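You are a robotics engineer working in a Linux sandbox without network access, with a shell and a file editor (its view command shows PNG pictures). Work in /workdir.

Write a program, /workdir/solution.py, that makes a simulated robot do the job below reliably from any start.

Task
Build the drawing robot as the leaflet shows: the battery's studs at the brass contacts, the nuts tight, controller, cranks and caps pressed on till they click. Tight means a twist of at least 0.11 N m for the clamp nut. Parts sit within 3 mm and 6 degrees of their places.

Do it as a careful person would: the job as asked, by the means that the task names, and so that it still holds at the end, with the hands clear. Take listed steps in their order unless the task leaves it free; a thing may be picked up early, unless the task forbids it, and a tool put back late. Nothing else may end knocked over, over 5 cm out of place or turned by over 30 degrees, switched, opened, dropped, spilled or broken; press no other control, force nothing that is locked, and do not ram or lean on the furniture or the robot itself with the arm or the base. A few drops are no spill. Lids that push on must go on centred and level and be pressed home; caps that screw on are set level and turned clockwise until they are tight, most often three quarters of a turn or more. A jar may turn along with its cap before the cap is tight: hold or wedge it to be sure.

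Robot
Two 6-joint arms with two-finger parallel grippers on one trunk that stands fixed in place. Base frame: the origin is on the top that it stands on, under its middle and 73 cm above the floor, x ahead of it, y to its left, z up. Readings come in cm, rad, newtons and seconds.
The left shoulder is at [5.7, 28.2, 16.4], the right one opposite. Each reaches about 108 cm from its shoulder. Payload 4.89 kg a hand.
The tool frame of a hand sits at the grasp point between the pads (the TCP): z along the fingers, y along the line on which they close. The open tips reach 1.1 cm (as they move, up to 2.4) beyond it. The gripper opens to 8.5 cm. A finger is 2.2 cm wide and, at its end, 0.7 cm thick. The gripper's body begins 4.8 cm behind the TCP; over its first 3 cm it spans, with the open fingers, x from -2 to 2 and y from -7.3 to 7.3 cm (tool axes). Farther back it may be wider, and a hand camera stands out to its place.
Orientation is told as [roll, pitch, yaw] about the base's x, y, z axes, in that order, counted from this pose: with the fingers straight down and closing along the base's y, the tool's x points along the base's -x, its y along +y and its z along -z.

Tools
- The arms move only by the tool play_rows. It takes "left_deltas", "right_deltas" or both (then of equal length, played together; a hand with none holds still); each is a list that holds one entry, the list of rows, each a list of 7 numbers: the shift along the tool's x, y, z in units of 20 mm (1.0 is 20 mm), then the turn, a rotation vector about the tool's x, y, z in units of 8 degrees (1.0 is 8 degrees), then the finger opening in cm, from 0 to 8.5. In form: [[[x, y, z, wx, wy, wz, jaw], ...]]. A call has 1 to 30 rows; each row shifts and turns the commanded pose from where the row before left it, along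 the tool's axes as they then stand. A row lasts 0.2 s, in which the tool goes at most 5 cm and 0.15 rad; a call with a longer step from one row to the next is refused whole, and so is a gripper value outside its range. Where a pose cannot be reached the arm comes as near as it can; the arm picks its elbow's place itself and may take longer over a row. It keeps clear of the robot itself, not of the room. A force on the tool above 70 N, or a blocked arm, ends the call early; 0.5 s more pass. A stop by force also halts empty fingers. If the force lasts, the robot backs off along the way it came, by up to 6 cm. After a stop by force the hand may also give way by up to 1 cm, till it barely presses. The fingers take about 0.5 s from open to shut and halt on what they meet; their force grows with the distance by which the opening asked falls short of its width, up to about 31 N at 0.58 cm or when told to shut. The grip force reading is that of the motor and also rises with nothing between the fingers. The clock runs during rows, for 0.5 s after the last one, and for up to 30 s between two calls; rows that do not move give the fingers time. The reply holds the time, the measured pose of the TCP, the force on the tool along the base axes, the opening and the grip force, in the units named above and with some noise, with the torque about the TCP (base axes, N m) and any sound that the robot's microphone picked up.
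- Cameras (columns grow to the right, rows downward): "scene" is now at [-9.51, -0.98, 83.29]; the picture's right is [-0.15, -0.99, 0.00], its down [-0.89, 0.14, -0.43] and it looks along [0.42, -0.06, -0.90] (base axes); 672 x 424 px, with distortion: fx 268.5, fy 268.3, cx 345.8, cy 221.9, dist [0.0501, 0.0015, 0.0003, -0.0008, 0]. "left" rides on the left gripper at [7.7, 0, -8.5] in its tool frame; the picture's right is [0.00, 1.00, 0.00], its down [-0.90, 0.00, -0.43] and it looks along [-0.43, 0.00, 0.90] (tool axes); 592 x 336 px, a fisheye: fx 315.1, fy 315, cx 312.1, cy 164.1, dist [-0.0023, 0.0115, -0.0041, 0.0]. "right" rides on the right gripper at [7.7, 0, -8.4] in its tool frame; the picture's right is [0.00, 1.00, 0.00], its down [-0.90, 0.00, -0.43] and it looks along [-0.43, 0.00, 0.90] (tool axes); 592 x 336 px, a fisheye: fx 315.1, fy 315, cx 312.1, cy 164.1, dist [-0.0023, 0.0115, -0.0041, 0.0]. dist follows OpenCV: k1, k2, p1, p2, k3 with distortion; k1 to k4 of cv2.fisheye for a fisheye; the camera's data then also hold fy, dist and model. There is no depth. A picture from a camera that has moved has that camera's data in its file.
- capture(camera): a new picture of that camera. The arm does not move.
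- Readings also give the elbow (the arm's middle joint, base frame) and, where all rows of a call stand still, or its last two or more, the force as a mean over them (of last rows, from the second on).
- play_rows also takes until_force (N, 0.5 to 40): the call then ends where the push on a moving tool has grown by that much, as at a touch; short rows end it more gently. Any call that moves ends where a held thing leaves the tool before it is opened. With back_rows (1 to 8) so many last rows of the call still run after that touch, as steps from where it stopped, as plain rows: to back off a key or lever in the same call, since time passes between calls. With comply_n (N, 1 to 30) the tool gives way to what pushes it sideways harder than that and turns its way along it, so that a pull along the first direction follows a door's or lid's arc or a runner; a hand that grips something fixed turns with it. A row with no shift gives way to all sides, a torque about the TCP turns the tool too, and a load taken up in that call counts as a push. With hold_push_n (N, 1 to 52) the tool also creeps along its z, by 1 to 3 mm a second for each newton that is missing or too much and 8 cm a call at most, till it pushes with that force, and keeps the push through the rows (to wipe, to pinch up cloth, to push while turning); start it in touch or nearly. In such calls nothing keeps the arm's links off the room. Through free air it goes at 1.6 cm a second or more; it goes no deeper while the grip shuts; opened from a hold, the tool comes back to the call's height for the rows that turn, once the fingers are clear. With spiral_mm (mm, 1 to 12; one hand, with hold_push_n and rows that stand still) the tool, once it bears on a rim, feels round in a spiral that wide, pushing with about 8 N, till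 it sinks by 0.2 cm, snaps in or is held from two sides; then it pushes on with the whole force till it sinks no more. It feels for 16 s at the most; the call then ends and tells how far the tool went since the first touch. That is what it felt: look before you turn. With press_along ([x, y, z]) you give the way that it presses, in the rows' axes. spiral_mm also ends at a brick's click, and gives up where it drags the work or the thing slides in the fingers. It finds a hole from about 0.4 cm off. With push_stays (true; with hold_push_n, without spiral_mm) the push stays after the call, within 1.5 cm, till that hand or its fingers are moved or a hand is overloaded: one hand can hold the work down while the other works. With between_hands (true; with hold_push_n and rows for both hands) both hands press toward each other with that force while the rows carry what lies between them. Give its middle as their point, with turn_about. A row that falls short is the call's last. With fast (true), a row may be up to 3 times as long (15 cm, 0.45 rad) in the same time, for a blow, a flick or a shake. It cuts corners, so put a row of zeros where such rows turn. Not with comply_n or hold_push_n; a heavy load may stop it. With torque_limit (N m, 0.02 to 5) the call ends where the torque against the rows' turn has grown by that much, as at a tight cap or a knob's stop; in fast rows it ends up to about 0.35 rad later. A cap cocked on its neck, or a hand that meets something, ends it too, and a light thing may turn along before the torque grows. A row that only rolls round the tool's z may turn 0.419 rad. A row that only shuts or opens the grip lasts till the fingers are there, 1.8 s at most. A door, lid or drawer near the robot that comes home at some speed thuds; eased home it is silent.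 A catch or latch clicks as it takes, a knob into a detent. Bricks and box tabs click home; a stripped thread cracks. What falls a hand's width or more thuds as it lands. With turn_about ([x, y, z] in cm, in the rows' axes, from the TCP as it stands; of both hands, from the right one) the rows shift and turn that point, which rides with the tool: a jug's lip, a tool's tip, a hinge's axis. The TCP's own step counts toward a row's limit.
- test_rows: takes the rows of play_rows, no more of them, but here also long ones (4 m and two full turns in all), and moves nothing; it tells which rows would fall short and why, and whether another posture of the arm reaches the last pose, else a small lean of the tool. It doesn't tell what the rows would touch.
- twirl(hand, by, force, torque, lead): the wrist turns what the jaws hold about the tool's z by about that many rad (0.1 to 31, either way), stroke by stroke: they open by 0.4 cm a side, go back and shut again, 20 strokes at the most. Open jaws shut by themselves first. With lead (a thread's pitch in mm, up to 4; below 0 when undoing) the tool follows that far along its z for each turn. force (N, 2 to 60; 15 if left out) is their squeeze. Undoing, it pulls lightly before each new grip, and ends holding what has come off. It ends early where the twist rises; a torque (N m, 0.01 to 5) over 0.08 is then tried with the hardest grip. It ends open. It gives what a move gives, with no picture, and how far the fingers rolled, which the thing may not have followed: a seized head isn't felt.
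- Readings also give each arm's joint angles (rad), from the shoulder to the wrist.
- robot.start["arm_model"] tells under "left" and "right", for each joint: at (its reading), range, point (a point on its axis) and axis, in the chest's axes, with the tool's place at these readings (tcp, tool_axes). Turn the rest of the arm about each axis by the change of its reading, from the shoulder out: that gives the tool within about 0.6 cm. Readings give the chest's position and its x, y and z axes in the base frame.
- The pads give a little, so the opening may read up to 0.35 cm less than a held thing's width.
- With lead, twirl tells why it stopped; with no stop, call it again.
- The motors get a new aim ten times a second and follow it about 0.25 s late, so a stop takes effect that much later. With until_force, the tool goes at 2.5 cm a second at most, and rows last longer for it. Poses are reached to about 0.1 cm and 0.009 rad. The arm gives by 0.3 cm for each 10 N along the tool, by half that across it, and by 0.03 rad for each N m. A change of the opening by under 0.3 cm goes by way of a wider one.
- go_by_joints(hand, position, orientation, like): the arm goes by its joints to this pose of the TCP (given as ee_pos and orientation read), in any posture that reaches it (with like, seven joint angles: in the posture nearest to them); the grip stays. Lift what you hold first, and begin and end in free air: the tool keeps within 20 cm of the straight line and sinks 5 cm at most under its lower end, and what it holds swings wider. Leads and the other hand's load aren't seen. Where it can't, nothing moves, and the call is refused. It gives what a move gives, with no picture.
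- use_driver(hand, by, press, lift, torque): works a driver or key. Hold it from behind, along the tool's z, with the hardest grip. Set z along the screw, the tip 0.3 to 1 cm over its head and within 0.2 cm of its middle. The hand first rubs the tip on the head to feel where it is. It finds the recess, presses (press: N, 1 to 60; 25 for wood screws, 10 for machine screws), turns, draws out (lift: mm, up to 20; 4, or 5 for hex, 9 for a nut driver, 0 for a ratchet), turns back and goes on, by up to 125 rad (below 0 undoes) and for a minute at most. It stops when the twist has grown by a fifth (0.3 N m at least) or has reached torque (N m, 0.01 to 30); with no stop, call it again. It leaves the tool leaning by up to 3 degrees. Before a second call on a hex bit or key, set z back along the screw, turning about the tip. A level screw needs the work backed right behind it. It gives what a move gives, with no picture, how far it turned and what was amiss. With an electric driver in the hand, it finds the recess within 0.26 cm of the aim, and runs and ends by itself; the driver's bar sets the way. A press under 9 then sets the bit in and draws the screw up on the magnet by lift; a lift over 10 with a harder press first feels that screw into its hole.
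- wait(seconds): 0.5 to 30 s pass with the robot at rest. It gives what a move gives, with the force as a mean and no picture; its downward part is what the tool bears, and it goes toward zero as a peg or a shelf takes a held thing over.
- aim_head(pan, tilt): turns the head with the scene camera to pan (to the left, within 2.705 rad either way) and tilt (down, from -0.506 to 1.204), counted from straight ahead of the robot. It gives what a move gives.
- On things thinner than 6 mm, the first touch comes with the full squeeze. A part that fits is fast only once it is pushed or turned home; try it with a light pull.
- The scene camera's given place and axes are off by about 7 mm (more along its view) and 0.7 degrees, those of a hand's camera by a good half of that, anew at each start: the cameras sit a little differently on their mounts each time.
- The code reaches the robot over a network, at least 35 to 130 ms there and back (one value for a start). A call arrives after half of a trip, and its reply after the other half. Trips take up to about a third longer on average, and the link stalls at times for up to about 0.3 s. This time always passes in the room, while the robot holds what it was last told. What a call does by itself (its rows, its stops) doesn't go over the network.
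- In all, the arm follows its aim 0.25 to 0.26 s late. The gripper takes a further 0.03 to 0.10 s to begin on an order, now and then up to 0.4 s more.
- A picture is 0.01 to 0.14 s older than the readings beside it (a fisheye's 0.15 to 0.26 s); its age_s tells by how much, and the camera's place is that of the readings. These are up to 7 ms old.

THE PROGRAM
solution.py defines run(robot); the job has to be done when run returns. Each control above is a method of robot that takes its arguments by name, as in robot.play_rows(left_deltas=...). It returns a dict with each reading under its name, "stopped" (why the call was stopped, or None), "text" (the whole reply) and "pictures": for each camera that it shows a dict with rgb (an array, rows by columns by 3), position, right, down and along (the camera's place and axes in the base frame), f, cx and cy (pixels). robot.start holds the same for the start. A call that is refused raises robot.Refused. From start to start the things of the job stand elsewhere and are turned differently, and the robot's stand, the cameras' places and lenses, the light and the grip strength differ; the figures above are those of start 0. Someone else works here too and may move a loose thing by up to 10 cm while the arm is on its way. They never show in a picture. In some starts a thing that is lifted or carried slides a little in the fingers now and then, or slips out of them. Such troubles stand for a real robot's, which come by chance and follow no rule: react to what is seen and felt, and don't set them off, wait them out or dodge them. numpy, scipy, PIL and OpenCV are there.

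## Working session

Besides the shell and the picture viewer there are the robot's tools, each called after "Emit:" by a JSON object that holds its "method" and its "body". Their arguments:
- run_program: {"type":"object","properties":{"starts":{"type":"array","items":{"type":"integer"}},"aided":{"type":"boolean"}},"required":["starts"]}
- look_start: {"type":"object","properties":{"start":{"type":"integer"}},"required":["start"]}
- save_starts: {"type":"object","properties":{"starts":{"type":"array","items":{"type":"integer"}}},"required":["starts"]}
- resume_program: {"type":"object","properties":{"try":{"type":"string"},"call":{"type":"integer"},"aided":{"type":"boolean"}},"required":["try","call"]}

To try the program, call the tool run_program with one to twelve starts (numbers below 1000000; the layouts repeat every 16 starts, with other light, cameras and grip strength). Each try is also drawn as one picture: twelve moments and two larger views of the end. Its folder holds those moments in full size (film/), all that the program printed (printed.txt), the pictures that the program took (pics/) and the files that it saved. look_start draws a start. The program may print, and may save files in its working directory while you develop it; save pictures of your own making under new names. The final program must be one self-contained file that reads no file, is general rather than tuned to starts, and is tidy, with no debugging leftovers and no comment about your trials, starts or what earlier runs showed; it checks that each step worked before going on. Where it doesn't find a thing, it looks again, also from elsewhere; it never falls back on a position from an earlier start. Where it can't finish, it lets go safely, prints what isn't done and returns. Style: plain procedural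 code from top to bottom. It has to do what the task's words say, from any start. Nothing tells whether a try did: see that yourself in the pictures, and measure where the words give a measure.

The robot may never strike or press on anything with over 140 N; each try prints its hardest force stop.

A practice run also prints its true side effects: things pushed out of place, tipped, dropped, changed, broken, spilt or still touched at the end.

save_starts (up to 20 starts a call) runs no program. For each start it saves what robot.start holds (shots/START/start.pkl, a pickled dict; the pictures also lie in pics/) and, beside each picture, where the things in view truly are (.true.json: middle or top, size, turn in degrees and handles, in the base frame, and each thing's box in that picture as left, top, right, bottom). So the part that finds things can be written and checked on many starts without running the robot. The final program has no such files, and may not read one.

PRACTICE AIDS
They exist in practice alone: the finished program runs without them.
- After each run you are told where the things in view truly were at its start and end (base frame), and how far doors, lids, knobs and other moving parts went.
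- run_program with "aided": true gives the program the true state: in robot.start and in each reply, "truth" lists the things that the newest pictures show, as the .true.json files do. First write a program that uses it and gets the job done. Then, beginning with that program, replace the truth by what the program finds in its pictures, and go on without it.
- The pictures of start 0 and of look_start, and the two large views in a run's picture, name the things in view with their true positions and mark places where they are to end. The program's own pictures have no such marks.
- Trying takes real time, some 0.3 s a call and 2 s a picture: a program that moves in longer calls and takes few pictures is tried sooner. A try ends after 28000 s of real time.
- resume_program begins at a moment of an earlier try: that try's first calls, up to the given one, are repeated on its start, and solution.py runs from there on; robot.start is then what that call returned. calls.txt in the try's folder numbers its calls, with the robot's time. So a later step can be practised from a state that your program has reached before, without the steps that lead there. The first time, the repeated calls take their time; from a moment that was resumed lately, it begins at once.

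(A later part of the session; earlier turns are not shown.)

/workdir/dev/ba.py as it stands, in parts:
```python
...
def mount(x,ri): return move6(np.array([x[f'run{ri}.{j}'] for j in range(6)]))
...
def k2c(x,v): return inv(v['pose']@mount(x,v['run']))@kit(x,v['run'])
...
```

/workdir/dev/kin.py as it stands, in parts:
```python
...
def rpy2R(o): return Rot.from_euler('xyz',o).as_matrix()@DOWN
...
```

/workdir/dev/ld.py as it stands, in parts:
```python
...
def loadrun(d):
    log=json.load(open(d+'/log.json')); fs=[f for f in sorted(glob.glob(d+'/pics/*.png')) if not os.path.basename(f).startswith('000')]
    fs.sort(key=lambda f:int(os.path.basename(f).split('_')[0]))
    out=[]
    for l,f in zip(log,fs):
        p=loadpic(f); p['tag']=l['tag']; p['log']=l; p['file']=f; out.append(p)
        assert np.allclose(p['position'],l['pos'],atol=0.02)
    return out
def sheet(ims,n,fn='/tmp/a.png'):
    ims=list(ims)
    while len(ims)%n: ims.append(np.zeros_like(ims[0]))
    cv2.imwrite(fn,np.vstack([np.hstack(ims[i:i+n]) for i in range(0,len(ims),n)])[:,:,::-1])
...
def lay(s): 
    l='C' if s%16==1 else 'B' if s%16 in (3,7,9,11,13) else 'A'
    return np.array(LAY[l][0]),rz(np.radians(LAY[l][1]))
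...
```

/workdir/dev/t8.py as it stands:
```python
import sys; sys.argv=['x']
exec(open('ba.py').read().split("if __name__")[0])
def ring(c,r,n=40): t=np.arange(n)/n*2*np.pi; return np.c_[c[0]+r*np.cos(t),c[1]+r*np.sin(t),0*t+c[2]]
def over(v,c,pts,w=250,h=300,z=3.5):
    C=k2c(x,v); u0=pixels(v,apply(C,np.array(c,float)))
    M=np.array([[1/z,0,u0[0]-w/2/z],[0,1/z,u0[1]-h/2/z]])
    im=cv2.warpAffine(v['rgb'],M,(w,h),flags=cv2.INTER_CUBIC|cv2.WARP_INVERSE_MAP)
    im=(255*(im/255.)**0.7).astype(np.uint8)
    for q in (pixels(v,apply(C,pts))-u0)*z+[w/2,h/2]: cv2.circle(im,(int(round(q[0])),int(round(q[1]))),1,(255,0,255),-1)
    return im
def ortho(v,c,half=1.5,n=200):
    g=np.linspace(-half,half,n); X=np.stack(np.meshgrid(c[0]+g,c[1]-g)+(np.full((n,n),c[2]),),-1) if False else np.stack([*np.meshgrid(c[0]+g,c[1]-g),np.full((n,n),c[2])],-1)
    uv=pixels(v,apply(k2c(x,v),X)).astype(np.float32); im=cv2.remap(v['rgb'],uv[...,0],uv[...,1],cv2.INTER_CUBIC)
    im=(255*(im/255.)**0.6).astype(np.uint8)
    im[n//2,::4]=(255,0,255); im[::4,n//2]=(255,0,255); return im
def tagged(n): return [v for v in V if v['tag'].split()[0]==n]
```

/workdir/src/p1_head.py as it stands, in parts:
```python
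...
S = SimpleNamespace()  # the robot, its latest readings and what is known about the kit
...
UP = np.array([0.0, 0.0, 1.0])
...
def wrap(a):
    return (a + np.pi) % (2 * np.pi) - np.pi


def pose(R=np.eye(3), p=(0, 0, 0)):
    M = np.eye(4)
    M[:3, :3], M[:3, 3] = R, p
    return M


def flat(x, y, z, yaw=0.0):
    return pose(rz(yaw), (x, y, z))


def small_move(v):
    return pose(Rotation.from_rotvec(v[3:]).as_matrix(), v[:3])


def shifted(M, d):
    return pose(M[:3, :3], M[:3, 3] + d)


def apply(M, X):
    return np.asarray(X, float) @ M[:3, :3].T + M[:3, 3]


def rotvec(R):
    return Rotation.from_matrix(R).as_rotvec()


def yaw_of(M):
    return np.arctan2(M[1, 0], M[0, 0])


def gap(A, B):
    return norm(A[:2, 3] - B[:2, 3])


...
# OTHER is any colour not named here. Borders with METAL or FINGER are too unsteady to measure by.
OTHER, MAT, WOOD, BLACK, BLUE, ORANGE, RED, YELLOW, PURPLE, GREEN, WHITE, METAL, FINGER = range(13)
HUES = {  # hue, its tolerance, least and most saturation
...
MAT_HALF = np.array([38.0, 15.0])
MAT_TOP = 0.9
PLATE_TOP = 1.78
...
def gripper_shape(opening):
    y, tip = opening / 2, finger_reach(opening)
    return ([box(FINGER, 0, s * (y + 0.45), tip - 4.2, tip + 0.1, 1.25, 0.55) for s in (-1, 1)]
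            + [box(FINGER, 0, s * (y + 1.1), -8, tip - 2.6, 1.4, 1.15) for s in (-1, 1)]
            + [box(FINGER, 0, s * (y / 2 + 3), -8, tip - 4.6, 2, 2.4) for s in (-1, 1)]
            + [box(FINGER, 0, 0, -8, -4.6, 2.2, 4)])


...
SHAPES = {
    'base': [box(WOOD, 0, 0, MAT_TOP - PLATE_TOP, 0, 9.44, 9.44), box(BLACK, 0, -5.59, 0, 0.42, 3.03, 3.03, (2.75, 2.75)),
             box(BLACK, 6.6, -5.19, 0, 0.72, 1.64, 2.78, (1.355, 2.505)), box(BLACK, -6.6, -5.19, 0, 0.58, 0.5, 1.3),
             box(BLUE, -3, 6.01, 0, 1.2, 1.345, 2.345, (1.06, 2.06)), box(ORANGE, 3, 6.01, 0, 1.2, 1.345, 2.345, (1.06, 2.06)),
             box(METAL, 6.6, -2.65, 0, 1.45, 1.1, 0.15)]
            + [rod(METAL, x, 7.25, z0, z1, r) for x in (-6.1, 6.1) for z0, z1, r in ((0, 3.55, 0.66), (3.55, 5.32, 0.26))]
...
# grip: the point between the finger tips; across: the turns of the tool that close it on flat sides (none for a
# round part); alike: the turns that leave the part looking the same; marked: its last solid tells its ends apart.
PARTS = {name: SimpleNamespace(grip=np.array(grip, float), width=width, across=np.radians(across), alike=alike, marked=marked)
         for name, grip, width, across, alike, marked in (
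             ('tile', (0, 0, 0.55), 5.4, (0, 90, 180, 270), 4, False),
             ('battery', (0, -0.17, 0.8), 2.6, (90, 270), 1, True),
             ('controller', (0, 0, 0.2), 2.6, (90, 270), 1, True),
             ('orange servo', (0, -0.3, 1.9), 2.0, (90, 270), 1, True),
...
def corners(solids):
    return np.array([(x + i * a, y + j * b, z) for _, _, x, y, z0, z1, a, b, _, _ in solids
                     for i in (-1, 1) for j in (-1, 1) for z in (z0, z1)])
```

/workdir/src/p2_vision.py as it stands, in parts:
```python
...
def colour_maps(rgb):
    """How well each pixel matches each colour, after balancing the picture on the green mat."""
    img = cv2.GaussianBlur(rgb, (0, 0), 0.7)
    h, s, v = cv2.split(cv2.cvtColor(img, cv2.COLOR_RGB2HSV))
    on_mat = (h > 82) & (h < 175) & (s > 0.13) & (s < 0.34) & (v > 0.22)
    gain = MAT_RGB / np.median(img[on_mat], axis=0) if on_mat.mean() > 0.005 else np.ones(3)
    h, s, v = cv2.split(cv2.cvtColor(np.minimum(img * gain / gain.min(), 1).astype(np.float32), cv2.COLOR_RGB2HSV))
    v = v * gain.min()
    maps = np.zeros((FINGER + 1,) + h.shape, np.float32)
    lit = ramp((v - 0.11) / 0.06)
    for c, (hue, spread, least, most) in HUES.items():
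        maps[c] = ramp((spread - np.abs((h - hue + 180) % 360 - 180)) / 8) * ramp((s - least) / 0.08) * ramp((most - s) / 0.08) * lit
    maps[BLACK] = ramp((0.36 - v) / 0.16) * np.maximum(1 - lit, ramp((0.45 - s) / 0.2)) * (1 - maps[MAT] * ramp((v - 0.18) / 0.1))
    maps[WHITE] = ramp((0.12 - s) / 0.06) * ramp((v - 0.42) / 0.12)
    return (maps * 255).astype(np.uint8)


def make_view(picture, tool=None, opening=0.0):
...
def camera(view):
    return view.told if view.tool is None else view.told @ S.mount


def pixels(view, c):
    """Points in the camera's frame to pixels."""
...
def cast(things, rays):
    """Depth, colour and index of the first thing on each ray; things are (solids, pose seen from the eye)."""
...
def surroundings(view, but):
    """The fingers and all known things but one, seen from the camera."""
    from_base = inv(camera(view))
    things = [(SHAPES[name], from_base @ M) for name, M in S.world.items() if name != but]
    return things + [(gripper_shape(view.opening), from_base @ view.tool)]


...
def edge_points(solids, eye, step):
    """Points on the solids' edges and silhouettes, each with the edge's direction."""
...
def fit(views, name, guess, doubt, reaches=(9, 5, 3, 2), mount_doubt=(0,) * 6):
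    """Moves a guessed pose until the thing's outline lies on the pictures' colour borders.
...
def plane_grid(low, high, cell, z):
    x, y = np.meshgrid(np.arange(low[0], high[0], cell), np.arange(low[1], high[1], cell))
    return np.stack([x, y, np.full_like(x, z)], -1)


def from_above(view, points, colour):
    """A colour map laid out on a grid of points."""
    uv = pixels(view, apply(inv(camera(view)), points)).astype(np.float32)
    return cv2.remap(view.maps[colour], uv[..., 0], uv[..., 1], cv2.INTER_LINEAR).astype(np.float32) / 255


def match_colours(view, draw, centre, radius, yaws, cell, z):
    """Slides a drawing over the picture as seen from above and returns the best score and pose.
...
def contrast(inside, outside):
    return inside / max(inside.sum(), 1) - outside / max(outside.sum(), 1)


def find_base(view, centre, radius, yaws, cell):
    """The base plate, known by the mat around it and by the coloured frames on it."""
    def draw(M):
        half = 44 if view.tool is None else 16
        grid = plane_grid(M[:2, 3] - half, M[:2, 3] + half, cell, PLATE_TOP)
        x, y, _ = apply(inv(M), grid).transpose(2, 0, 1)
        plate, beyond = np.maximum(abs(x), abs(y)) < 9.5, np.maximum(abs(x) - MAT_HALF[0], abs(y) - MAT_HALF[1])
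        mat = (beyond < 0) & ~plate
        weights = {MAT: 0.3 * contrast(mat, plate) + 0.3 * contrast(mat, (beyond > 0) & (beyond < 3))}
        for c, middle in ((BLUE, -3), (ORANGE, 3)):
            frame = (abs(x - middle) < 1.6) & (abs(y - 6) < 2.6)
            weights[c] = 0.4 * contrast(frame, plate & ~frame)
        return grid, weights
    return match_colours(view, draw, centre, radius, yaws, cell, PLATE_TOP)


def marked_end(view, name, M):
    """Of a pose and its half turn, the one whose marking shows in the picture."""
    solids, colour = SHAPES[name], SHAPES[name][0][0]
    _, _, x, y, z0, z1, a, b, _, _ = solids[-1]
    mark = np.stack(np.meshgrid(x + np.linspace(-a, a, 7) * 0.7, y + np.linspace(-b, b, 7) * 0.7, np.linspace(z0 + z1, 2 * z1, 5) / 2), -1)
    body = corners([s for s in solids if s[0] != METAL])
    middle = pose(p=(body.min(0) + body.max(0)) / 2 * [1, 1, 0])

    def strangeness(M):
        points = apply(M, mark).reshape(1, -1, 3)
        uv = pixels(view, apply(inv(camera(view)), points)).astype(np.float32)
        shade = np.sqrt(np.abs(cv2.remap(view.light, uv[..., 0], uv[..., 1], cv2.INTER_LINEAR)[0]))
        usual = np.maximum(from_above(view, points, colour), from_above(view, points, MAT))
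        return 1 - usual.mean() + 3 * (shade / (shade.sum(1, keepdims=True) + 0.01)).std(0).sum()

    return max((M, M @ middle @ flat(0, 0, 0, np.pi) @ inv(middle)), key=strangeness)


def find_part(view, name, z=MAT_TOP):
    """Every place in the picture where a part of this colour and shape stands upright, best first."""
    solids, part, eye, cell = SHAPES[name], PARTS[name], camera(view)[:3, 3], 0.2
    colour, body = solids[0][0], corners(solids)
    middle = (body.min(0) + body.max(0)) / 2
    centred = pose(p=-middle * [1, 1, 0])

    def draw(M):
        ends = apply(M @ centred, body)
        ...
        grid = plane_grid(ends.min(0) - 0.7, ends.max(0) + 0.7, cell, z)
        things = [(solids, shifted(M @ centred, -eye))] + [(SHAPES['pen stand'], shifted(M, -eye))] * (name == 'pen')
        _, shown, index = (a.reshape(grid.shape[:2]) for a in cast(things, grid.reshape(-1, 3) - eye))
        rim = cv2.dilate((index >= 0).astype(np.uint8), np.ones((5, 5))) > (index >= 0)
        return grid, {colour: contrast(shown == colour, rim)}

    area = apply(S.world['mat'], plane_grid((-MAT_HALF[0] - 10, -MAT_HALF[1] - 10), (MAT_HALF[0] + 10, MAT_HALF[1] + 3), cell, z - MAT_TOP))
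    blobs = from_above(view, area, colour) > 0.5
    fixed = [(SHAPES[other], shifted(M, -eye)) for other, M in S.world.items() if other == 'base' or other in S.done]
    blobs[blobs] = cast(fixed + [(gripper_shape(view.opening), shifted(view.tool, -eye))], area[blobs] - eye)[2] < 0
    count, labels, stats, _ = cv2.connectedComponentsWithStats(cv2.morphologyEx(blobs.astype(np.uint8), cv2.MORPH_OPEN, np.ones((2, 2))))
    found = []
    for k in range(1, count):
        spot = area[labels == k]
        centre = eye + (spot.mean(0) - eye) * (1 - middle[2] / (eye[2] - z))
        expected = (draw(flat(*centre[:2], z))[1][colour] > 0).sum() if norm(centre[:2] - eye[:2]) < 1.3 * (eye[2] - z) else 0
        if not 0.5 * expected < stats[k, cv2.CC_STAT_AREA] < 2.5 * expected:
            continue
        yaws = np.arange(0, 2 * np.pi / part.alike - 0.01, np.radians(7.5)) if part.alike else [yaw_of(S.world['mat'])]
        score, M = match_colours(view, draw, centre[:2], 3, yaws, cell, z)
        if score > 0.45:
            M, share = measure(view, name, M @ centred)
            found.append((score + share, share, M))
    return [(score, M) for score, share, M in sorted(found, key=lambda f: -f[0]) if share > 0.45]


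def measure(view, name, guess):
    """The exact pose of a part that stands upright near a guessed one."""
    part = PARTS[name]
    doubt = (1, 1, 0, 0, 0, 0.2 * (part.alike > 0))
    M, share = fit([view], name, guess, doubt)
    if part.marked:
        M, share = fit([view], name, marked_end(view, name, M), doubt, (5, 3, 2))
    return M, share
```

```bash
cd /workdir/dev; cat > t13.py <<'E'
import sys,pickle,glob,os,time
sys.path.insert(0,'/workdir/dev')
from ld import lay,loadrun,sheet
exec(open('/workdir/src/p1_head.py').read()+open('/workdir/src/p2_vision.py').read())
ims=[]
for s in (4,11,8,10):
    st=pickle.load(open(f'/workdir/shots/{s}/start.pkl','rb')); O,K=lay(s)
    p=st['pictures']['scene']; v=make_view(p)
    G=apply(pose(K,O),plane_grid((-55,-35),(55,35),0.25,1.5))[::-1]
    uv=pixels(v,apply(inv(camera(v)),G)).astype(np.float32)
    ims.append(cv2.remap(p['rgb'],uv[...,0],uv[...,1],cv2.INTER_CUBIC))
    ims.append((np.stack([from_above(v,G,c) for c in (ORANGE,MAT,BLUE)],-1)*255).astype(np.uint8))
sheet(ims,4,'/tmp/b.png')
E
python3 t13.py
```

```text
(no output)
```

View /tmp/b.png

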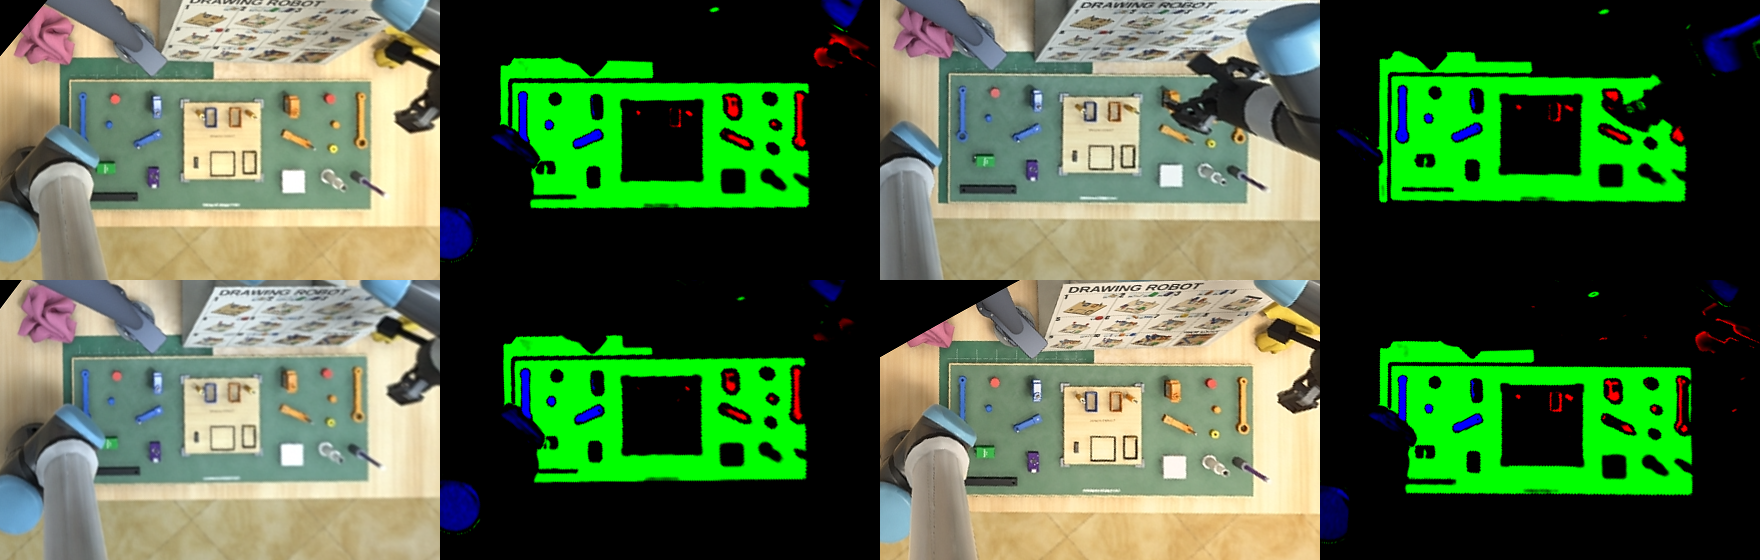

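```bash
cd /workdir/src; python3 - <<'E'
import re
s=open('p1_head.py').read()
s=s.replace("OTHER, MAT, WOOD, BLACK, BLUE, ORANGE, RED, YELLOW, PURPLE, GREEN, WHITE, METAL, FINGER = range(13)","OTHER, MAT, WOOD, BLACK, BLUE, ORANGE, RED, YELLOW, PURPLE, GREEN, WHITE, METAL, FINGER, BRIGHT = range(14)")
open('p1_head.py','w').write(s)
s=open('p2_vision.py').read()
s=s.replace("""    v = v * gain.min()
    maps = np.zeros((FINGER + 1,) + h.shape, np.float32)
""","""    v = v * gain.min()
    maps = np.zeros((BRIGHT + 1,) + h.shape, np.float32)
    maps[BRIGHT] = img[..., 1]
""")
a=s.index("def find_base"); b=s.index("def marked_end")
s=s[:a]+'''def find_base(view, centre, radius):
    """The base: a square in the middle of the mat, whose dark frames tell which way round it lies."""
    eye = camera(view)[:3, 3]

    def draw_mat(M):
        grid = plane_grid(M[:2, 3] - 22, M[:2, 3] + 22, 0.6, PLATE_TOP)
        x, y, _ = np.abs(apply(inv(M), grid)).transpose(2, 0, 1)
        plate, mat = np.maximum(x, y) < 9.5, (y < MAT_HALF[1]) & (np.hypot(x, y) < 22)
        return grid, {MAT: contrast(mat & ~plate, plate)}

    def draw_frames(M):
        grid = plane_grid(M[:2, 3] - 13, M[:2, 3] + 13, 0.2, PLATE_TOP)
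        shown = cast([(SHAPES['base'], shifted(M, -eye))], grid.reshape(-1, 3) - eye)[1].reshape(grid.shape[:2])
        return grid, {BRIGHT: contrast(shown == WOOD, np.isin(shown, (BLACK, BLUE, ORANGE)))}

    score, M = match_colours(view, draw_mat, centre, radius, np.radians(np.arange(0, 180, 3)), 0.6, PLATE_TOP)
    if score < 0.55:
        return None
    yaws = yaw_of(M) + np.radians(np.add.outer([0, 90, 180, 270], [-4, -2, 0, 2, 4]).ravel())
    score, M = match_colours(view, draw_frames, M[:2, 3], 1.6, yaws, 0.2, PLATE_TOP)
    S.dbg = score  #D
    return M if score > 0.1 else None


'''+s[b:]
open('p2_vision.py','w').write(s)
E
cd ../dev; cat > t12.py <<'E'
import sys,pickle,glob,os,time
sys.path.insert(0,'/workdir/dev')
from ld import lay,loadrun,sheet
exec(open('/workdir/src/p1_head.py').read()+open('/workdir/src/p2_vision.py').read())
np.set_printoptions(precision=1,suppress=True,linewidth=200)
for s in sorted(int(os.path.basename(d)) for d in glob.glob('/workdir/shots/*')):
    st=pickle.load(open(f'/workdir/shots/{s}/start.pkl','rb')); O,K=lay(s); t=time.time()
    v=make_view(st['pictures']['scene'])
    M=find_base(v,(45,0),45)
    print(s,'%.2f'%S.dbg,M is not None and (M[:2,3]-O[:2],float(np.degrees(wrap(yaw_of(M)-yaw_of(K))).round())),'%.1fs'%(time.time()-t),end=' | ')
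E
python3 t12.py
```

```text
0 0.25 (array([ 0.1, -0.4]), 0.0) 0.5s | 1 0.31 (array([ 1.7, -0.1]), 0.0) 0.4s | 2 0.33 (array([-0.7,  2.2]), 0.0) 0.4s | 3 0.26 (array([0.7, 0.7]), 0.0) 0.4s | 4 0.29 (array([ 0.3, -0. ]), 0.0) 0.4s | 5 0.20 (array([ 0.1, -0.2]), 0.0) 0.5s | 6 0.27 (array([1.1, 0.4]), 0.0) 0.5s | 7 0.26 (array([-1.1,  1.5]), 0.0) 0.5s | 8 0.22 (array([-0.7,  1. ]), 2.0) 0.4s | 9 0.35 (array([ 1.9, -1.1]), 0.0) 0.5s | 10 0.34 (array([ 1.3, -0.6]), 0.0) 0.4s | 11 0.29 (array([-0.9,  0.9]), 0.0) 0.4s | 12 0.19 (array([ 0.9, -0. ]), 0.0) 0.4s | 13 0.28 (array([ 1.1, -1.1]), 0.0) 0.5s | 14 0.30 (array([0.9, 0.2]), 0.0) 0.4s | 15 0.24 (array([ 0.7, -1. ]), 0.0) 0.5s | 16 0.32 (array([ 0.5, -0.6]), 0.0) 0.5s | 17 0.35 (array([-0.3, -1.1]), 0.0) 0.4s | 18 0.31 (array([ 0.7, -0.2]), 0.0) 0.5s | 19 0.31 (array([-0.1,  0.5]), 0.0) 0.5s | 33 0.25 (array([-0.9,  0.1]), 0.0) 0.4s | 49 0.28 (array([-0.3,  0.5]), 0.0) 0.4s | 100 0.31 (array([0.5, 0.6]), 0.0) 0.4s | 101 0.33 (array([-1.9,  0.8]), 0.0) 0.4s | 257 0.31 (array([0.1, 0.3]), 0.0) 0.4s | 1001 0.36 (array([ 0.1, -0.5]), 2.0) 0.4s | 5003 0.33 (array([-0.1,  0.5]), 0.0) 0.4s | 77777 0.31 (array([0.5, 0.5]), 0.0) 0.4s | 
```

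```bash
cd /workdir/dev; cat > off.py <<'E'
import sys,pickle,glob,os,time,json
sys.path.insert(0,'/workdir/dev')
from ld import lay,loadrun,sheet
from kin import rpy2R
exec(open('/workdir/src/p1_head.py').read()+open('/workdir/src/p2_vision.py').read())
np.set_printoptions(precision=2,suppress=True,linewidth=200)
TRUE={'blue servo':(-16.5,9,0),'blue link':(-34.5,11,-90),'orange servo':(16.5,9,0),'orange link':(34.5,11,-90),'bar':(-28,-14,0),'spacer':(27.5,-2,0),'tile':(17.5,-10,0),'carriage':(26.5,-9,0),'pen':(33.5,-9,0),'battery':(-29,-6.5,90),'controller':(-17,-9,0),'first nut':(-26.5,10.5,0),'second nut':(26.5,10.5,0),'blue crank':(-15.95,1.52,-155),'orange crank':(15.95,1.52,-25),'blue cap':(-28,4,0),'orange cap':(28,4,0)}
def true_pose(kit,n): x,y,t=TRUE[n]; return kit@flat(x,y,0.9,np.radians(t))
E
cat > t14.py <<'E'
exec(open('off.py').read())
x=pickle.load(open('ba.pkl','rb'))
res={}
for ri,(d,s) in enumerate([('../runs/007_start1',1),('../runs/007_start0',0),('../runs/007_start3',3)]):
    O,K=lay(s); kit=pose(K,O)@flat(x[f'run{ri}.6'],x[f'run{ri}.7'],0,x[f'run{ri}.8']); S.done=[]
    V=[]
    for p in loadrun(d)[1:]:
        h=p['log']['cam']; r=p['log']['reading']; v=make_view(p,pose(rpy2R(r[h+'_orientation']),r[h+'_ee_pos']),8.5); v.tag=p['tag']; V.append(v)
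    m=np.array([x[f'run{ri}.{j}'] for j in range(6)])
    if ri==0:
        S.mount=np.eye(4); M=find_base(V[0],O[:2]+[1,1],4); print('coarse',M[:2,3]-kit[:2,3],yaw_of(M)-yaw_of(kit),S.dbg); t=time.time()
        S.world={'mat':shifted(M,(MAT_TOP-PLATE_TOP)*UP)}
        for k in (1,3,5):
            M,sh=fit(V[:k],'base',M,(1,1,0,0,0,.05),(14,8,5,3,2),(.4,.4,.4,.01,.01,.01)); S.world={'mat':shifted(M,(MAT_TOP-PLATE_TOP)*UP)}
            print(k,sh,M[:2,3]-kit[:2,3],'%.4f'%(yaw_of(M)-yaw_of(kit)),S.mount[:3,3]-m[:3],1e3*(rotvec(S.mount[:3,:3])-m[3:]),time.time()-t)
    S.mount=small_move(m)
    for v in V[::1 if ri else 4]:
        S.world={'base':kit@flat(0,0,PLATE_TOP),'mat':kit@flat(0,0,MAT_TOP)}
        eye=camera(v)[:3,3]
        for n in PARTS:
            if n=='second nut': continue
            f=find_part(v,n)
            for k,(sc,M) in enumerate(f):
                Ts=[true_pose(kit,n)]+[true_pose(kit,'second nut')]*(n=='first nut'); T=min(Ts,key=lambda T:gap(T,M)); al=PARTS[n].alike
                dy=np.degrees(wrap((yaw_of(M)-yaw_of(T))*al))/al if al else 0
                res.setdefault(n,[]).append((gap(T,M),abs(dy),sc,k,v.tag))
for n,r in res.items():
    good=[e for e in r if e[0]<0.5 and e[1]<6]; bad=[e for e in r if e not in good]; g=np.array([e[:3] for e in good])
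    print(n,len(good),'err',np.percentile(g[:,0],[50,90]),'yaw',np.percentile(g[:,1],[50,90]),'score',np.percentile(g[:,2],[0,20,50]),'BAD',[('%.1f %.0f %.2f'%e[:3],e[3],e[4]) for e in bad][:5],len(bad))
E
time python3 t14.py
```

```text
Traceback (most recent call last):
  File "/workdir/dev/t14.py", line 11, in <module>
    S.mount=np.eye(4); M=find_base(V[0],O[:2]+[1,1],4); print('coarse',M[:2,3]-kit[:2,3],yaw_of(M)-yaw_of(kit),S.dbg); t=time.time()
                                                                       ~^^^^^^
TypeError: 'NoneType' object is not subscriptable

real	0m2.826s
user	0m2.738s
sys	0m0.306s
```

```bash
cd /workdir/src; python3 - <<'E'
s=open('p2_vision.py').read()
s=s.replace("""        grid = plane_grid(M[:2, 3] - 22, M[:2, 3] + 22, 0.6, PLATE_TOP)
        x, y, _ = np.abs(apply(inv(M), grid)).transpose(2, 0, 1)
        plate, mat = np.maximum(x, y) < 9.5, (y < MAT_HALF[1]) & (np.hypot(x, y) < 22)
        return grid, {MAT: contrast(mat & ~plate, plate)}
""","""        grid = plane_grid(M[:2, 3] - 20, M[:2, 3] + 20, 0.6, PLATE_TOP)
        out = np.abs(apply(inv(M), grid)[..., :2]).max(2) - 9.5
        return grid, {MAT: contrast((out > 0) & (out < 4), out < 0)}
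""").replace("np.radians(np.arange(0, 180, 3)), 0.6, PLATE_TOP)\n    if score < 0.55:","np.radians(np.arange(0, 90, 3)), 0.6, PLATE_TOP)\n    S.dbg0 = score  #D\n    if score < 0.4:")
open('p2_vision.py','w').write(s)
E
cd ../dev; sed -i "s/'%.2f'%S.dbg,/'%.2f %.2f'%(S.dbg0,S.dbg),/" t12.py; python3 t12.py | sed 's/array//g'; sed -i 's/yaw_of(kit),S.dbg)/yaw_of(kit),S.dbg0,S.dbg)/' t14.py;  time python3 t14.py
```

```text
0 0.92 0.25 (([ 0.1, -0.4]), 0.0) 0.3s | 1 0.87 0.31 (([ 1.7, -0.1]), 0.0) 0.3s | 2 0.89 0.33 (([-0.7,  2.2]), 0.0) 0.3s | 3 0.88 0.26 (([0.7, 0.7]), 0.0) 0.3s | 4 0.88 0.29 (([ 0.3, -0. ]), 0.0) 0.3s | 5 0.85 0.20 (([ 0.1, -0.2]), 0.0) 0.3s | 6 0.85 0.27 (([1.1, 0.4]), 0.0) 0.3s | 7 0.92 0.26 (([-1.1,  1.5]), 0.0) 0.3s | 8 0.92 0.22 (([-0.7,  1. ]), 2.0) 0.3s | 9 0.85 0.35 (([ 1.9, -1.1]), 0.0) 0.3s | 10 0.87 0.34 (([ 1.3, -0.6]), 0.0) 0.3s | 11 0.90 0.29 (([-0.9,  0.9]), 0.0) 0.3s | 12 0.90 0.19 (([ 0.9, -0. ]), 0.0) 0.3s | 13 0.86 0.28 (([ 1.1, -1.1]), 0.0) 0.3s | 14 0.89 0.30 (([0.9, 0.2]), 0.0) 0.3s | 15 0.91 0.24 (([ 0.7, -1. ]), 0.0) 0.3s | 16 0.88 0.32 (([ 0.5, -0.6]), 0.0) 0.3s | 17 0.92 0.35 (([-0.3, -1.1]), 0.0) 0.3s | 18 0.91 0.31 (([ 0.7, -0.2]), 0.0) 0.3s | 19 0.92 0.31 (([-0.1,  0.5]), 0.0) 0.3s | 33 0.90 0.25 (([-0.9,  0.1]), 0.0) 0.3s | 49 0.92 0.28 (([-0.3,  0.5]), 0.0) 0.3s | 100 0.87 0.31 (([0.3, 0.6]), 0.0) 0.3s | 101 0.93 0.33 (([-1.9,  0.8]), 0.0) 0.3s | 257 0.93 0.31 (([0.1, 0.3]), 0.0) 0.3s | 1001 0.87 0.36 (([ 0.1, -0.5]), 0.0) 0.3s | 5003 0.90 0.33 (([-0.1,  0.5]), 0.0) 0.3s | 77777 0.86 0.31 (([0.5, 0.5]), 0.0) 0.3s | coarse [-0.22  0.25] -0.00018526888362568883 0.7711256 0.29092282
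1 0.8964705882352941 [-0.42  0.46] -0.0036 [-0.38  0.37  0.13] [-2.19 -1.45  3.26] 0.05136990547180176
3 0.9361620795107034 [ 0. -0.] -0.0023 [ 0.03 -0.01 -0.01] [-0.68 -0.58  1.68] 0.20615148544311523
5 0.9340229885057472 [0. 0.] -0.0019 [ 0.02 -0.02 -0.  ] [-0.61 -0.29  1.66] 0.45391249656677246
tile 12 err [0.05 0.11] yaw [0.25 0.42] score [1.54 1.74 1.78] BAD [] 0
blue servo 12 err [0.05 0.1 ] yaw [0.21 0.6 ] score [1.45 1.57 1.71] BAD [('8.4 67 1.13', 1, 'bcrank 0 88')] 1
first nut 24 err [0.06 0.16] yaw [0. 0.] score [1.33 1.49 1.55] BAD [] 0
orange crank 20 err [0.03 0.06] yaw [0.18 0.37] score [1.24 1.37 1.53] BAD [('5.3 180 1.44', 0, 'spacer 0 88')] 1
controller 10 err [0.03 0.05] yaw [0.14 0.28] score [1.73 1.8  1.85] BAD [] 0
orange servo 4 err [0.09 0.16] yaw [0.25 0.63] score [1.46 1.49 1.52] BAD [('0.1 178 1.75', 0, 'plate 140 72'), ('0.1 180 1.24', 0, 'frames 45 42'), ('0.1 180 1.69', 0, 'spacer 0 88'), ('0.2 180 1.48', 0, 'ocrank -135 42'), ('0.0 180 1.61', 0, 'ocrank -45 42')] 9
bar 13 err [0.02 0.03] yaw [0.13 0.31] score [1.58 1.65 1.81] BAD [('1.3 0 1.43', 0, 'battery 135 42')] 1
blue cap 18 err [0.02 0.05] yaw [0. 0.] score [1.48 1.72 1.81] BAD [('12.4 0 1.38', 0, 'plate 140 72'), ('12.3 0 1.51', 0, 'postL 0 65'), ('8.4 0 1.25', 1, 'bar 0 88'), ('8.5 0 1.17', 1, 'blink -135 42'), ('8.4 0 1.57', 1, 'bnut 0 88')] 6
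blue crank 14 err [0.03 0.05] yaw [0.13 0.22] score [1.41 1.54 1.69] BAD [('6.5 110 1.15', 0, 'frames -135 42'), ('5.3 178 1.37', 0, 'bar -45 42'), ('18.7 111 1.25', 0, 'battery 0 88'), ('6.1 180 1.39', 0, 'ctrl -135 42'), ('18.6 112 1.26', 1, 'bcap -135 42')] 6
carriage 11 err [0.04 0.07] yaw [0. 0.] score [1.34 1.46 1.56] BAD [] 0
orange cap 13 err [0.04 0.07] yaw [0. 0.] score [1.69 1.76 1.83] BAD [('8.7 0 1.20', 0, 'tile -45 42'), ('12.8 0 1.23', 0, 'tile 0 88'), ('8.6 0 1.15', 1, 'tile 0 88'), ('8.5 0 1.25', 0, 'carriage 0 88'), ('8.4 0 0.96', 0, 'pen -45 42')] 8
spacer 15 err [0.04 0.07] yaw [0. 0.] score [1.37 1.55 1.73] BAD [] 0
pen 3 err [0.16 0.2 ] yaw [0. 0.] score [1.2  1.22 1.25] BAD [] 0
orange link 5 err [0.03 0.07] yaw [0.04 0.12] score [1.16 1.35 1.52] BAD [] 0
battery 12 err [0.04 0.08] yaw [0.21 0.66] score [1.38 1.54 1.67] BAD [('0.3 180 1.53', 0, 'bcap 135 42'), ('1.6 91 1.34', 0, 'bservo 0 88')] 2
blue link 12 err [0.03 0.05] yaw [0.06 0.26] score [1.34 1.52 1.6 ] BAD [] 0
real	0m53.549s
user	0m54.068s
sys	0m1.125s
```

```bash
cd /workdir/dev; cat > t9.py <<'E'
exec(open('t8.py').read())
ims=[]
for v in V:
    C=k2c(x,v); c=np.array([16.5,9,4.4]); e=inv(C)[:3,3]-c; uv=pixels(v,apply(C,c))
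    if e[2]/np.linalg.norm(e)>0.62 and 40<uv[0]<550 and 30<uv[1]<300 and np.linalg.norm(e)<30:
        z=np.linalg.norm(e)/9; M=np.array([[1/z,0,uv[0]-100/z],[0,1/z,uv[1]-100/z]])
        ims.append(cv2.warpAffine(v['rgb'],M,(200,200),flags=cv2.INTER_CUBIC|cv2.WARP_INVERSE_MAP))
sheet(ims,7,'/tmp/b.png')
E
git -C /workdir status 2>/dev/null | head -1; python3 t9.py
```

```text
(no output)
```

View /tmp/b.png

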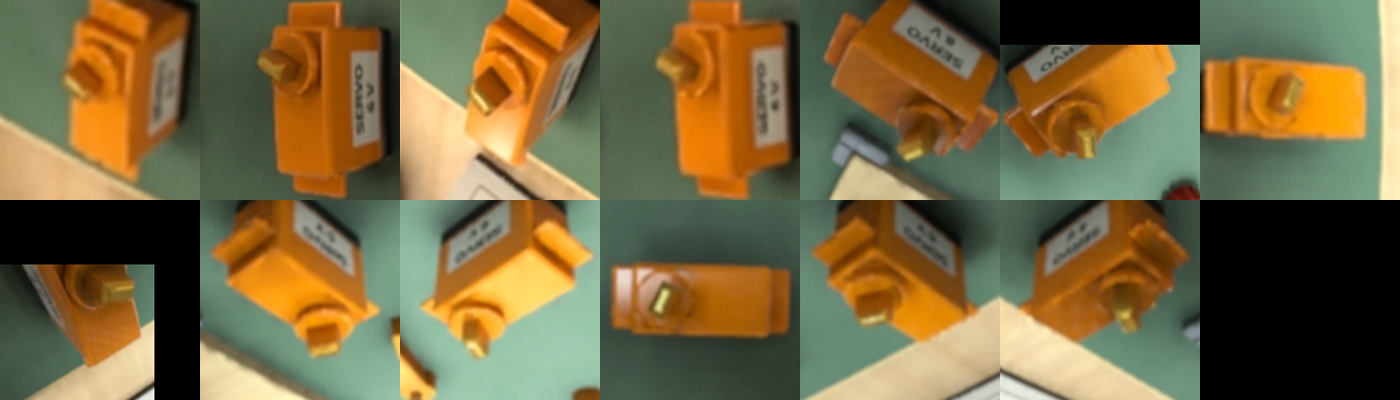

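```bash
cd /workdir/src; python3 - <<'E'
s=open('p1_head.py').read()
s=s.replace("""alike: the turns that leave the part looking the same; marked: its last solid tells its ends apart.""","""alike: how many turns leave the part the same; marked: where its last solid, which tells its ends apart, sits.""")
for n,m in (('battery','side'),('controller','top'),('orange servo','top'),('blue servo','top'),('orange crank','side'),('blue crank','side')):
    import re
    s=re.sub(r"(\('%s', \(.*), True\)"%n,r"\1, '%s')"%m,s)
s=s.replace(", False)",", None)")
open('p1_head.py','w').write(s)
s=open('p2_vision.py').read()
a=s.index("def marked_end"); b=s.index("def find_part")
s=s[:a]+'''def marking_seen(view, name, M):
    """How clearly the thing that tells a part's ends apart shows where this pose puts it."""
    solids, from_part = SHAPES[name], inv(camera(view)) @ M
    _, _, x, y, z0, z1, a, b, _, _ = solids[-1]
    if PARTS[name].marked == 'top':
        uv = pixels(view, apply(from_part, plane_grid((-0.7, y - 0.6), (0.71, min(y + 0.7, -0.2)), 0.07, solids[0][5]).clip(-1.9 if y > -1.5 else -2.1)))
        shade = np.sqrt(np.abs(cv2.remap(view.light, *uv.astype(np.float32).transpose(2, 0, 1), cv2.INTER_LINEAR)))
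        return 10 * norm(np.gradient(shade, axis=(0, 1)), axis=0).mean() / (shade.mean() + 0.02)
    mark = np.stack(np.meshgrid(x + np.linspace(-a, a, 7) * 0.7, y + np.linspace(-b, b, 7) * 0.7, np.linspace(z0 + 0.1, z1 - 0.1, 7)), -1).reshape(1, -1, 3)
    _, shown, index = cast([(solids, from_part)] + surroundings(view, name), apply(from_part, mark[0]))
    usual = np.maximum(from_above(view, apply(M, mark), solids[0][0]), from_above(view, apply(M, mark), MAT))[0]
    return np.mean((shown == METAL) * (index == 0) * (0.65 - usual))


'''+s[b:]
a=s.index("def measure")
s=s[:a]+'''def measure(view, name, guess):
    """The exact pose of a part that stands upright near a guessed one, and the share of its outline that was found."""
    doubt = (1, 1, 0, 0, 0, 0.2 * (PARTS[name].alike > 0))
    fits = [fit([view], name, guess, doubt)]
    if not PARTS[name].marked:
        return fits[0]
    body = corners([s for s in SHAPES[name] if s[0] != METAL])
    middle = pose(p=(body.min(0) + body.max(0)) / 2 * [1, 1, 0])
    fits.append(fit([view], name, fits[0][0] @ middle @ flat(0, 0, 0, np.pi) @ inv(middle), doubt, (5, 3, 2)))
    S.dbg = [(round(f[1], 2), round(float(marking_seen(view, name, f[0])), 2)) for f in fits]  #D
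    return max(fits, key=lambda f: f[1] + marking_seen(view, name, f[0]))


'''
s=s.replace("""    fixed = [(SHAPES[other], shifted(M, -eye)) for other, M in S.world.items() if other == 'base' or other in S.done]
    blobs[blobs] = cast(fixed + [(gripper_shape(view.opening), shifted(view.tool, -eye))], area[blobs] - eye)[2] < 0
""","")
s=s.replace("""        if score > 0.45:
            M, share = measure(view, name, M @ centred)
            found.append((score + share, share, M))
""","""        if score > 0.45 and in_full_view(view, name, M @ centred) and not taken(name, M):
            M, share = measure(view, name, M @ centred)
            found.append((score + share, share, M))
""")
s=s.replace("def find_part",'''def in_full_view(view, name, M):
    c = apply(inv(camera(view)) @ M, edge_points(SHAPES[name], UP + 30, 0.5)[0])
    uv = pixels(view, c)
    hidden = cast(surroundings(view, name)[-1:], c)[2] >= 0
    return (uv > 2).all() and (uv < np.array(view.maps.shape[:0:-1]) - 3).all() and hidden.mean() < 0.15


def taken(name, M):
    """Whether another known thing of the same colour lies at this spot."""
    colour = SHAPES[name][0][0]
    return any(distance_to([s for s in SHAPES[other] if s[0] == colour], P, M[None, :3, 3]).min() < 0.2
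               for other, P in S.world.items() if other != name and any(s[0] == colour for s in SHAPES[other]))


def find_part''')
open('p2_vision.py','w').write(s)
s=open('p1_head.py').read()
s+='''def distance_to(solids, M, points):
    """How far each point is from a thing, counting the space under the thing as part of it."""
    X, s = apply(inv(M), points)[:, None], np.array(solids, float)
    out = np.abs(X[..., :2] - s[:, 2:4])
    aside = np.where(s[:, 1] > 0, norm(out, axis=2) - s[:, 6], norm(np.maximum(out - s[:, 6:8], 0), axis=2))
    above = X[..., 2] - s[:, 5]
    return np.where(aside > 0, np.hypot(aside, np.maximum(above, 0)), above).min(1)


'''
open('p1_head.py','w').write(s)
E
cd ../dev; time python3 t14.py | tail -17 | cut -c1-260
```

```text
5 0.9340229885057472 [0. 0.] -0.0019 [ 0.02 -0.02 -0.  ] [-0.61 -0.29  1.66] 0.5093941688537598
blue servo 7 err [0.04 0.08] yaw [0.24 0.46] score [1.53 1.57 1.73] BAD [('8.4 113 1.13', 1, 'bcrank 0 88')] 1
controller 9 err [0.03 0.05] yaw [0.13 0.24] score [1.76 1.82 1.86] BAD [] 0
orange servo 8 err [0.04 0.07] yaw [0.35 0.53] score [1.46 1.54 1.64] BAD [('12.0 41 0.98', 0, 'frames 45 42')] 1
orange crank 14 err [0.03 0.08] yaw [0.1  0.23] score [1.29 1.47 1.67] BAD [('12.4 61 1.16', 0, 'frames -135 42'), ('18.7 112 1.16', 0, 'ocap 135 42'), ('19.3 119 0.91', 1, 'ocap -45 42'), ('20.7 65 1.20', 0, 'onut 45 42')] 4
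blue crank 13 err [0.02 0.04] yaw [0.12 0.26] score [1.44 1.55 1.68] BAD [('6.5 110 1.14', 0, 'frames -135 42'), ('18.7 111 1.24', 0, 'battery 0 88'), ('18.6 112 1.26', 0, 'bcap -135 42')] 3
tile 7 err [0.02 0.07] yaw [0.17 0.4 ] score [1.75 1.78 1.84] BAD [] 0
orange cap 13 err [0.04 0.07] yaw [0. 0.] score [1.69 1.76 1.83] BAD [('8.7 0 1.20', 0, 'tile -45 42'), ('8.5 0 1.18', 0, 'tile 0 88'), ('8.5 0 1.25', 0, 'carriage 0 88'), ('8.4 0 1.16', 1, 'spacer -45 42'), ('8.5 0 1.29', 0, 'ocrank -45 42')] 5
spacer 13 err [0.03 0.07] yaw [0. 0.] score [1.37 1.56 1.76] BAD [] 0
carriage 7 err [0.02 0.06] yaw [0. 0.] score [1.31 1.57 1.64] BAD [] 0
pen 2 err [0.14 0.2 ] yaw [0. 0.] score [1.25 1.25 1.26] BAD [] 0
first nut 19 err [0.06 0.11] yaw [0. 0.] score [1.33 1.49 1.54] BAD [] 0
orange link 2 err [0.04 0.05] yaw [0.03 0.04] score [1.4  1.49 1.63] BAD [] 0
battery 10 err [0.04 0.08] yaw [0.18 0.43] score [1.52 1.55 1.71] BAD [] 0
bar 7 err [0.02 0.03] yaw [0.13 0.26] score [1.78 1.81 1.85] BAD [] 0
blue link 5 err [0.03 0.05] yaw [0.06 0.09] score [1.51 1.59 1.79] BAD [] 0
blue cap 15 err [0.02 0.05] yaw [0. 0.] score [1.66 1.75 1.83] BAD [('8.5 0 1.17', 1, 'blink -135 42')] 1
real	0m52.352s
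user	0m52.318s
sys	0m1.314s
```

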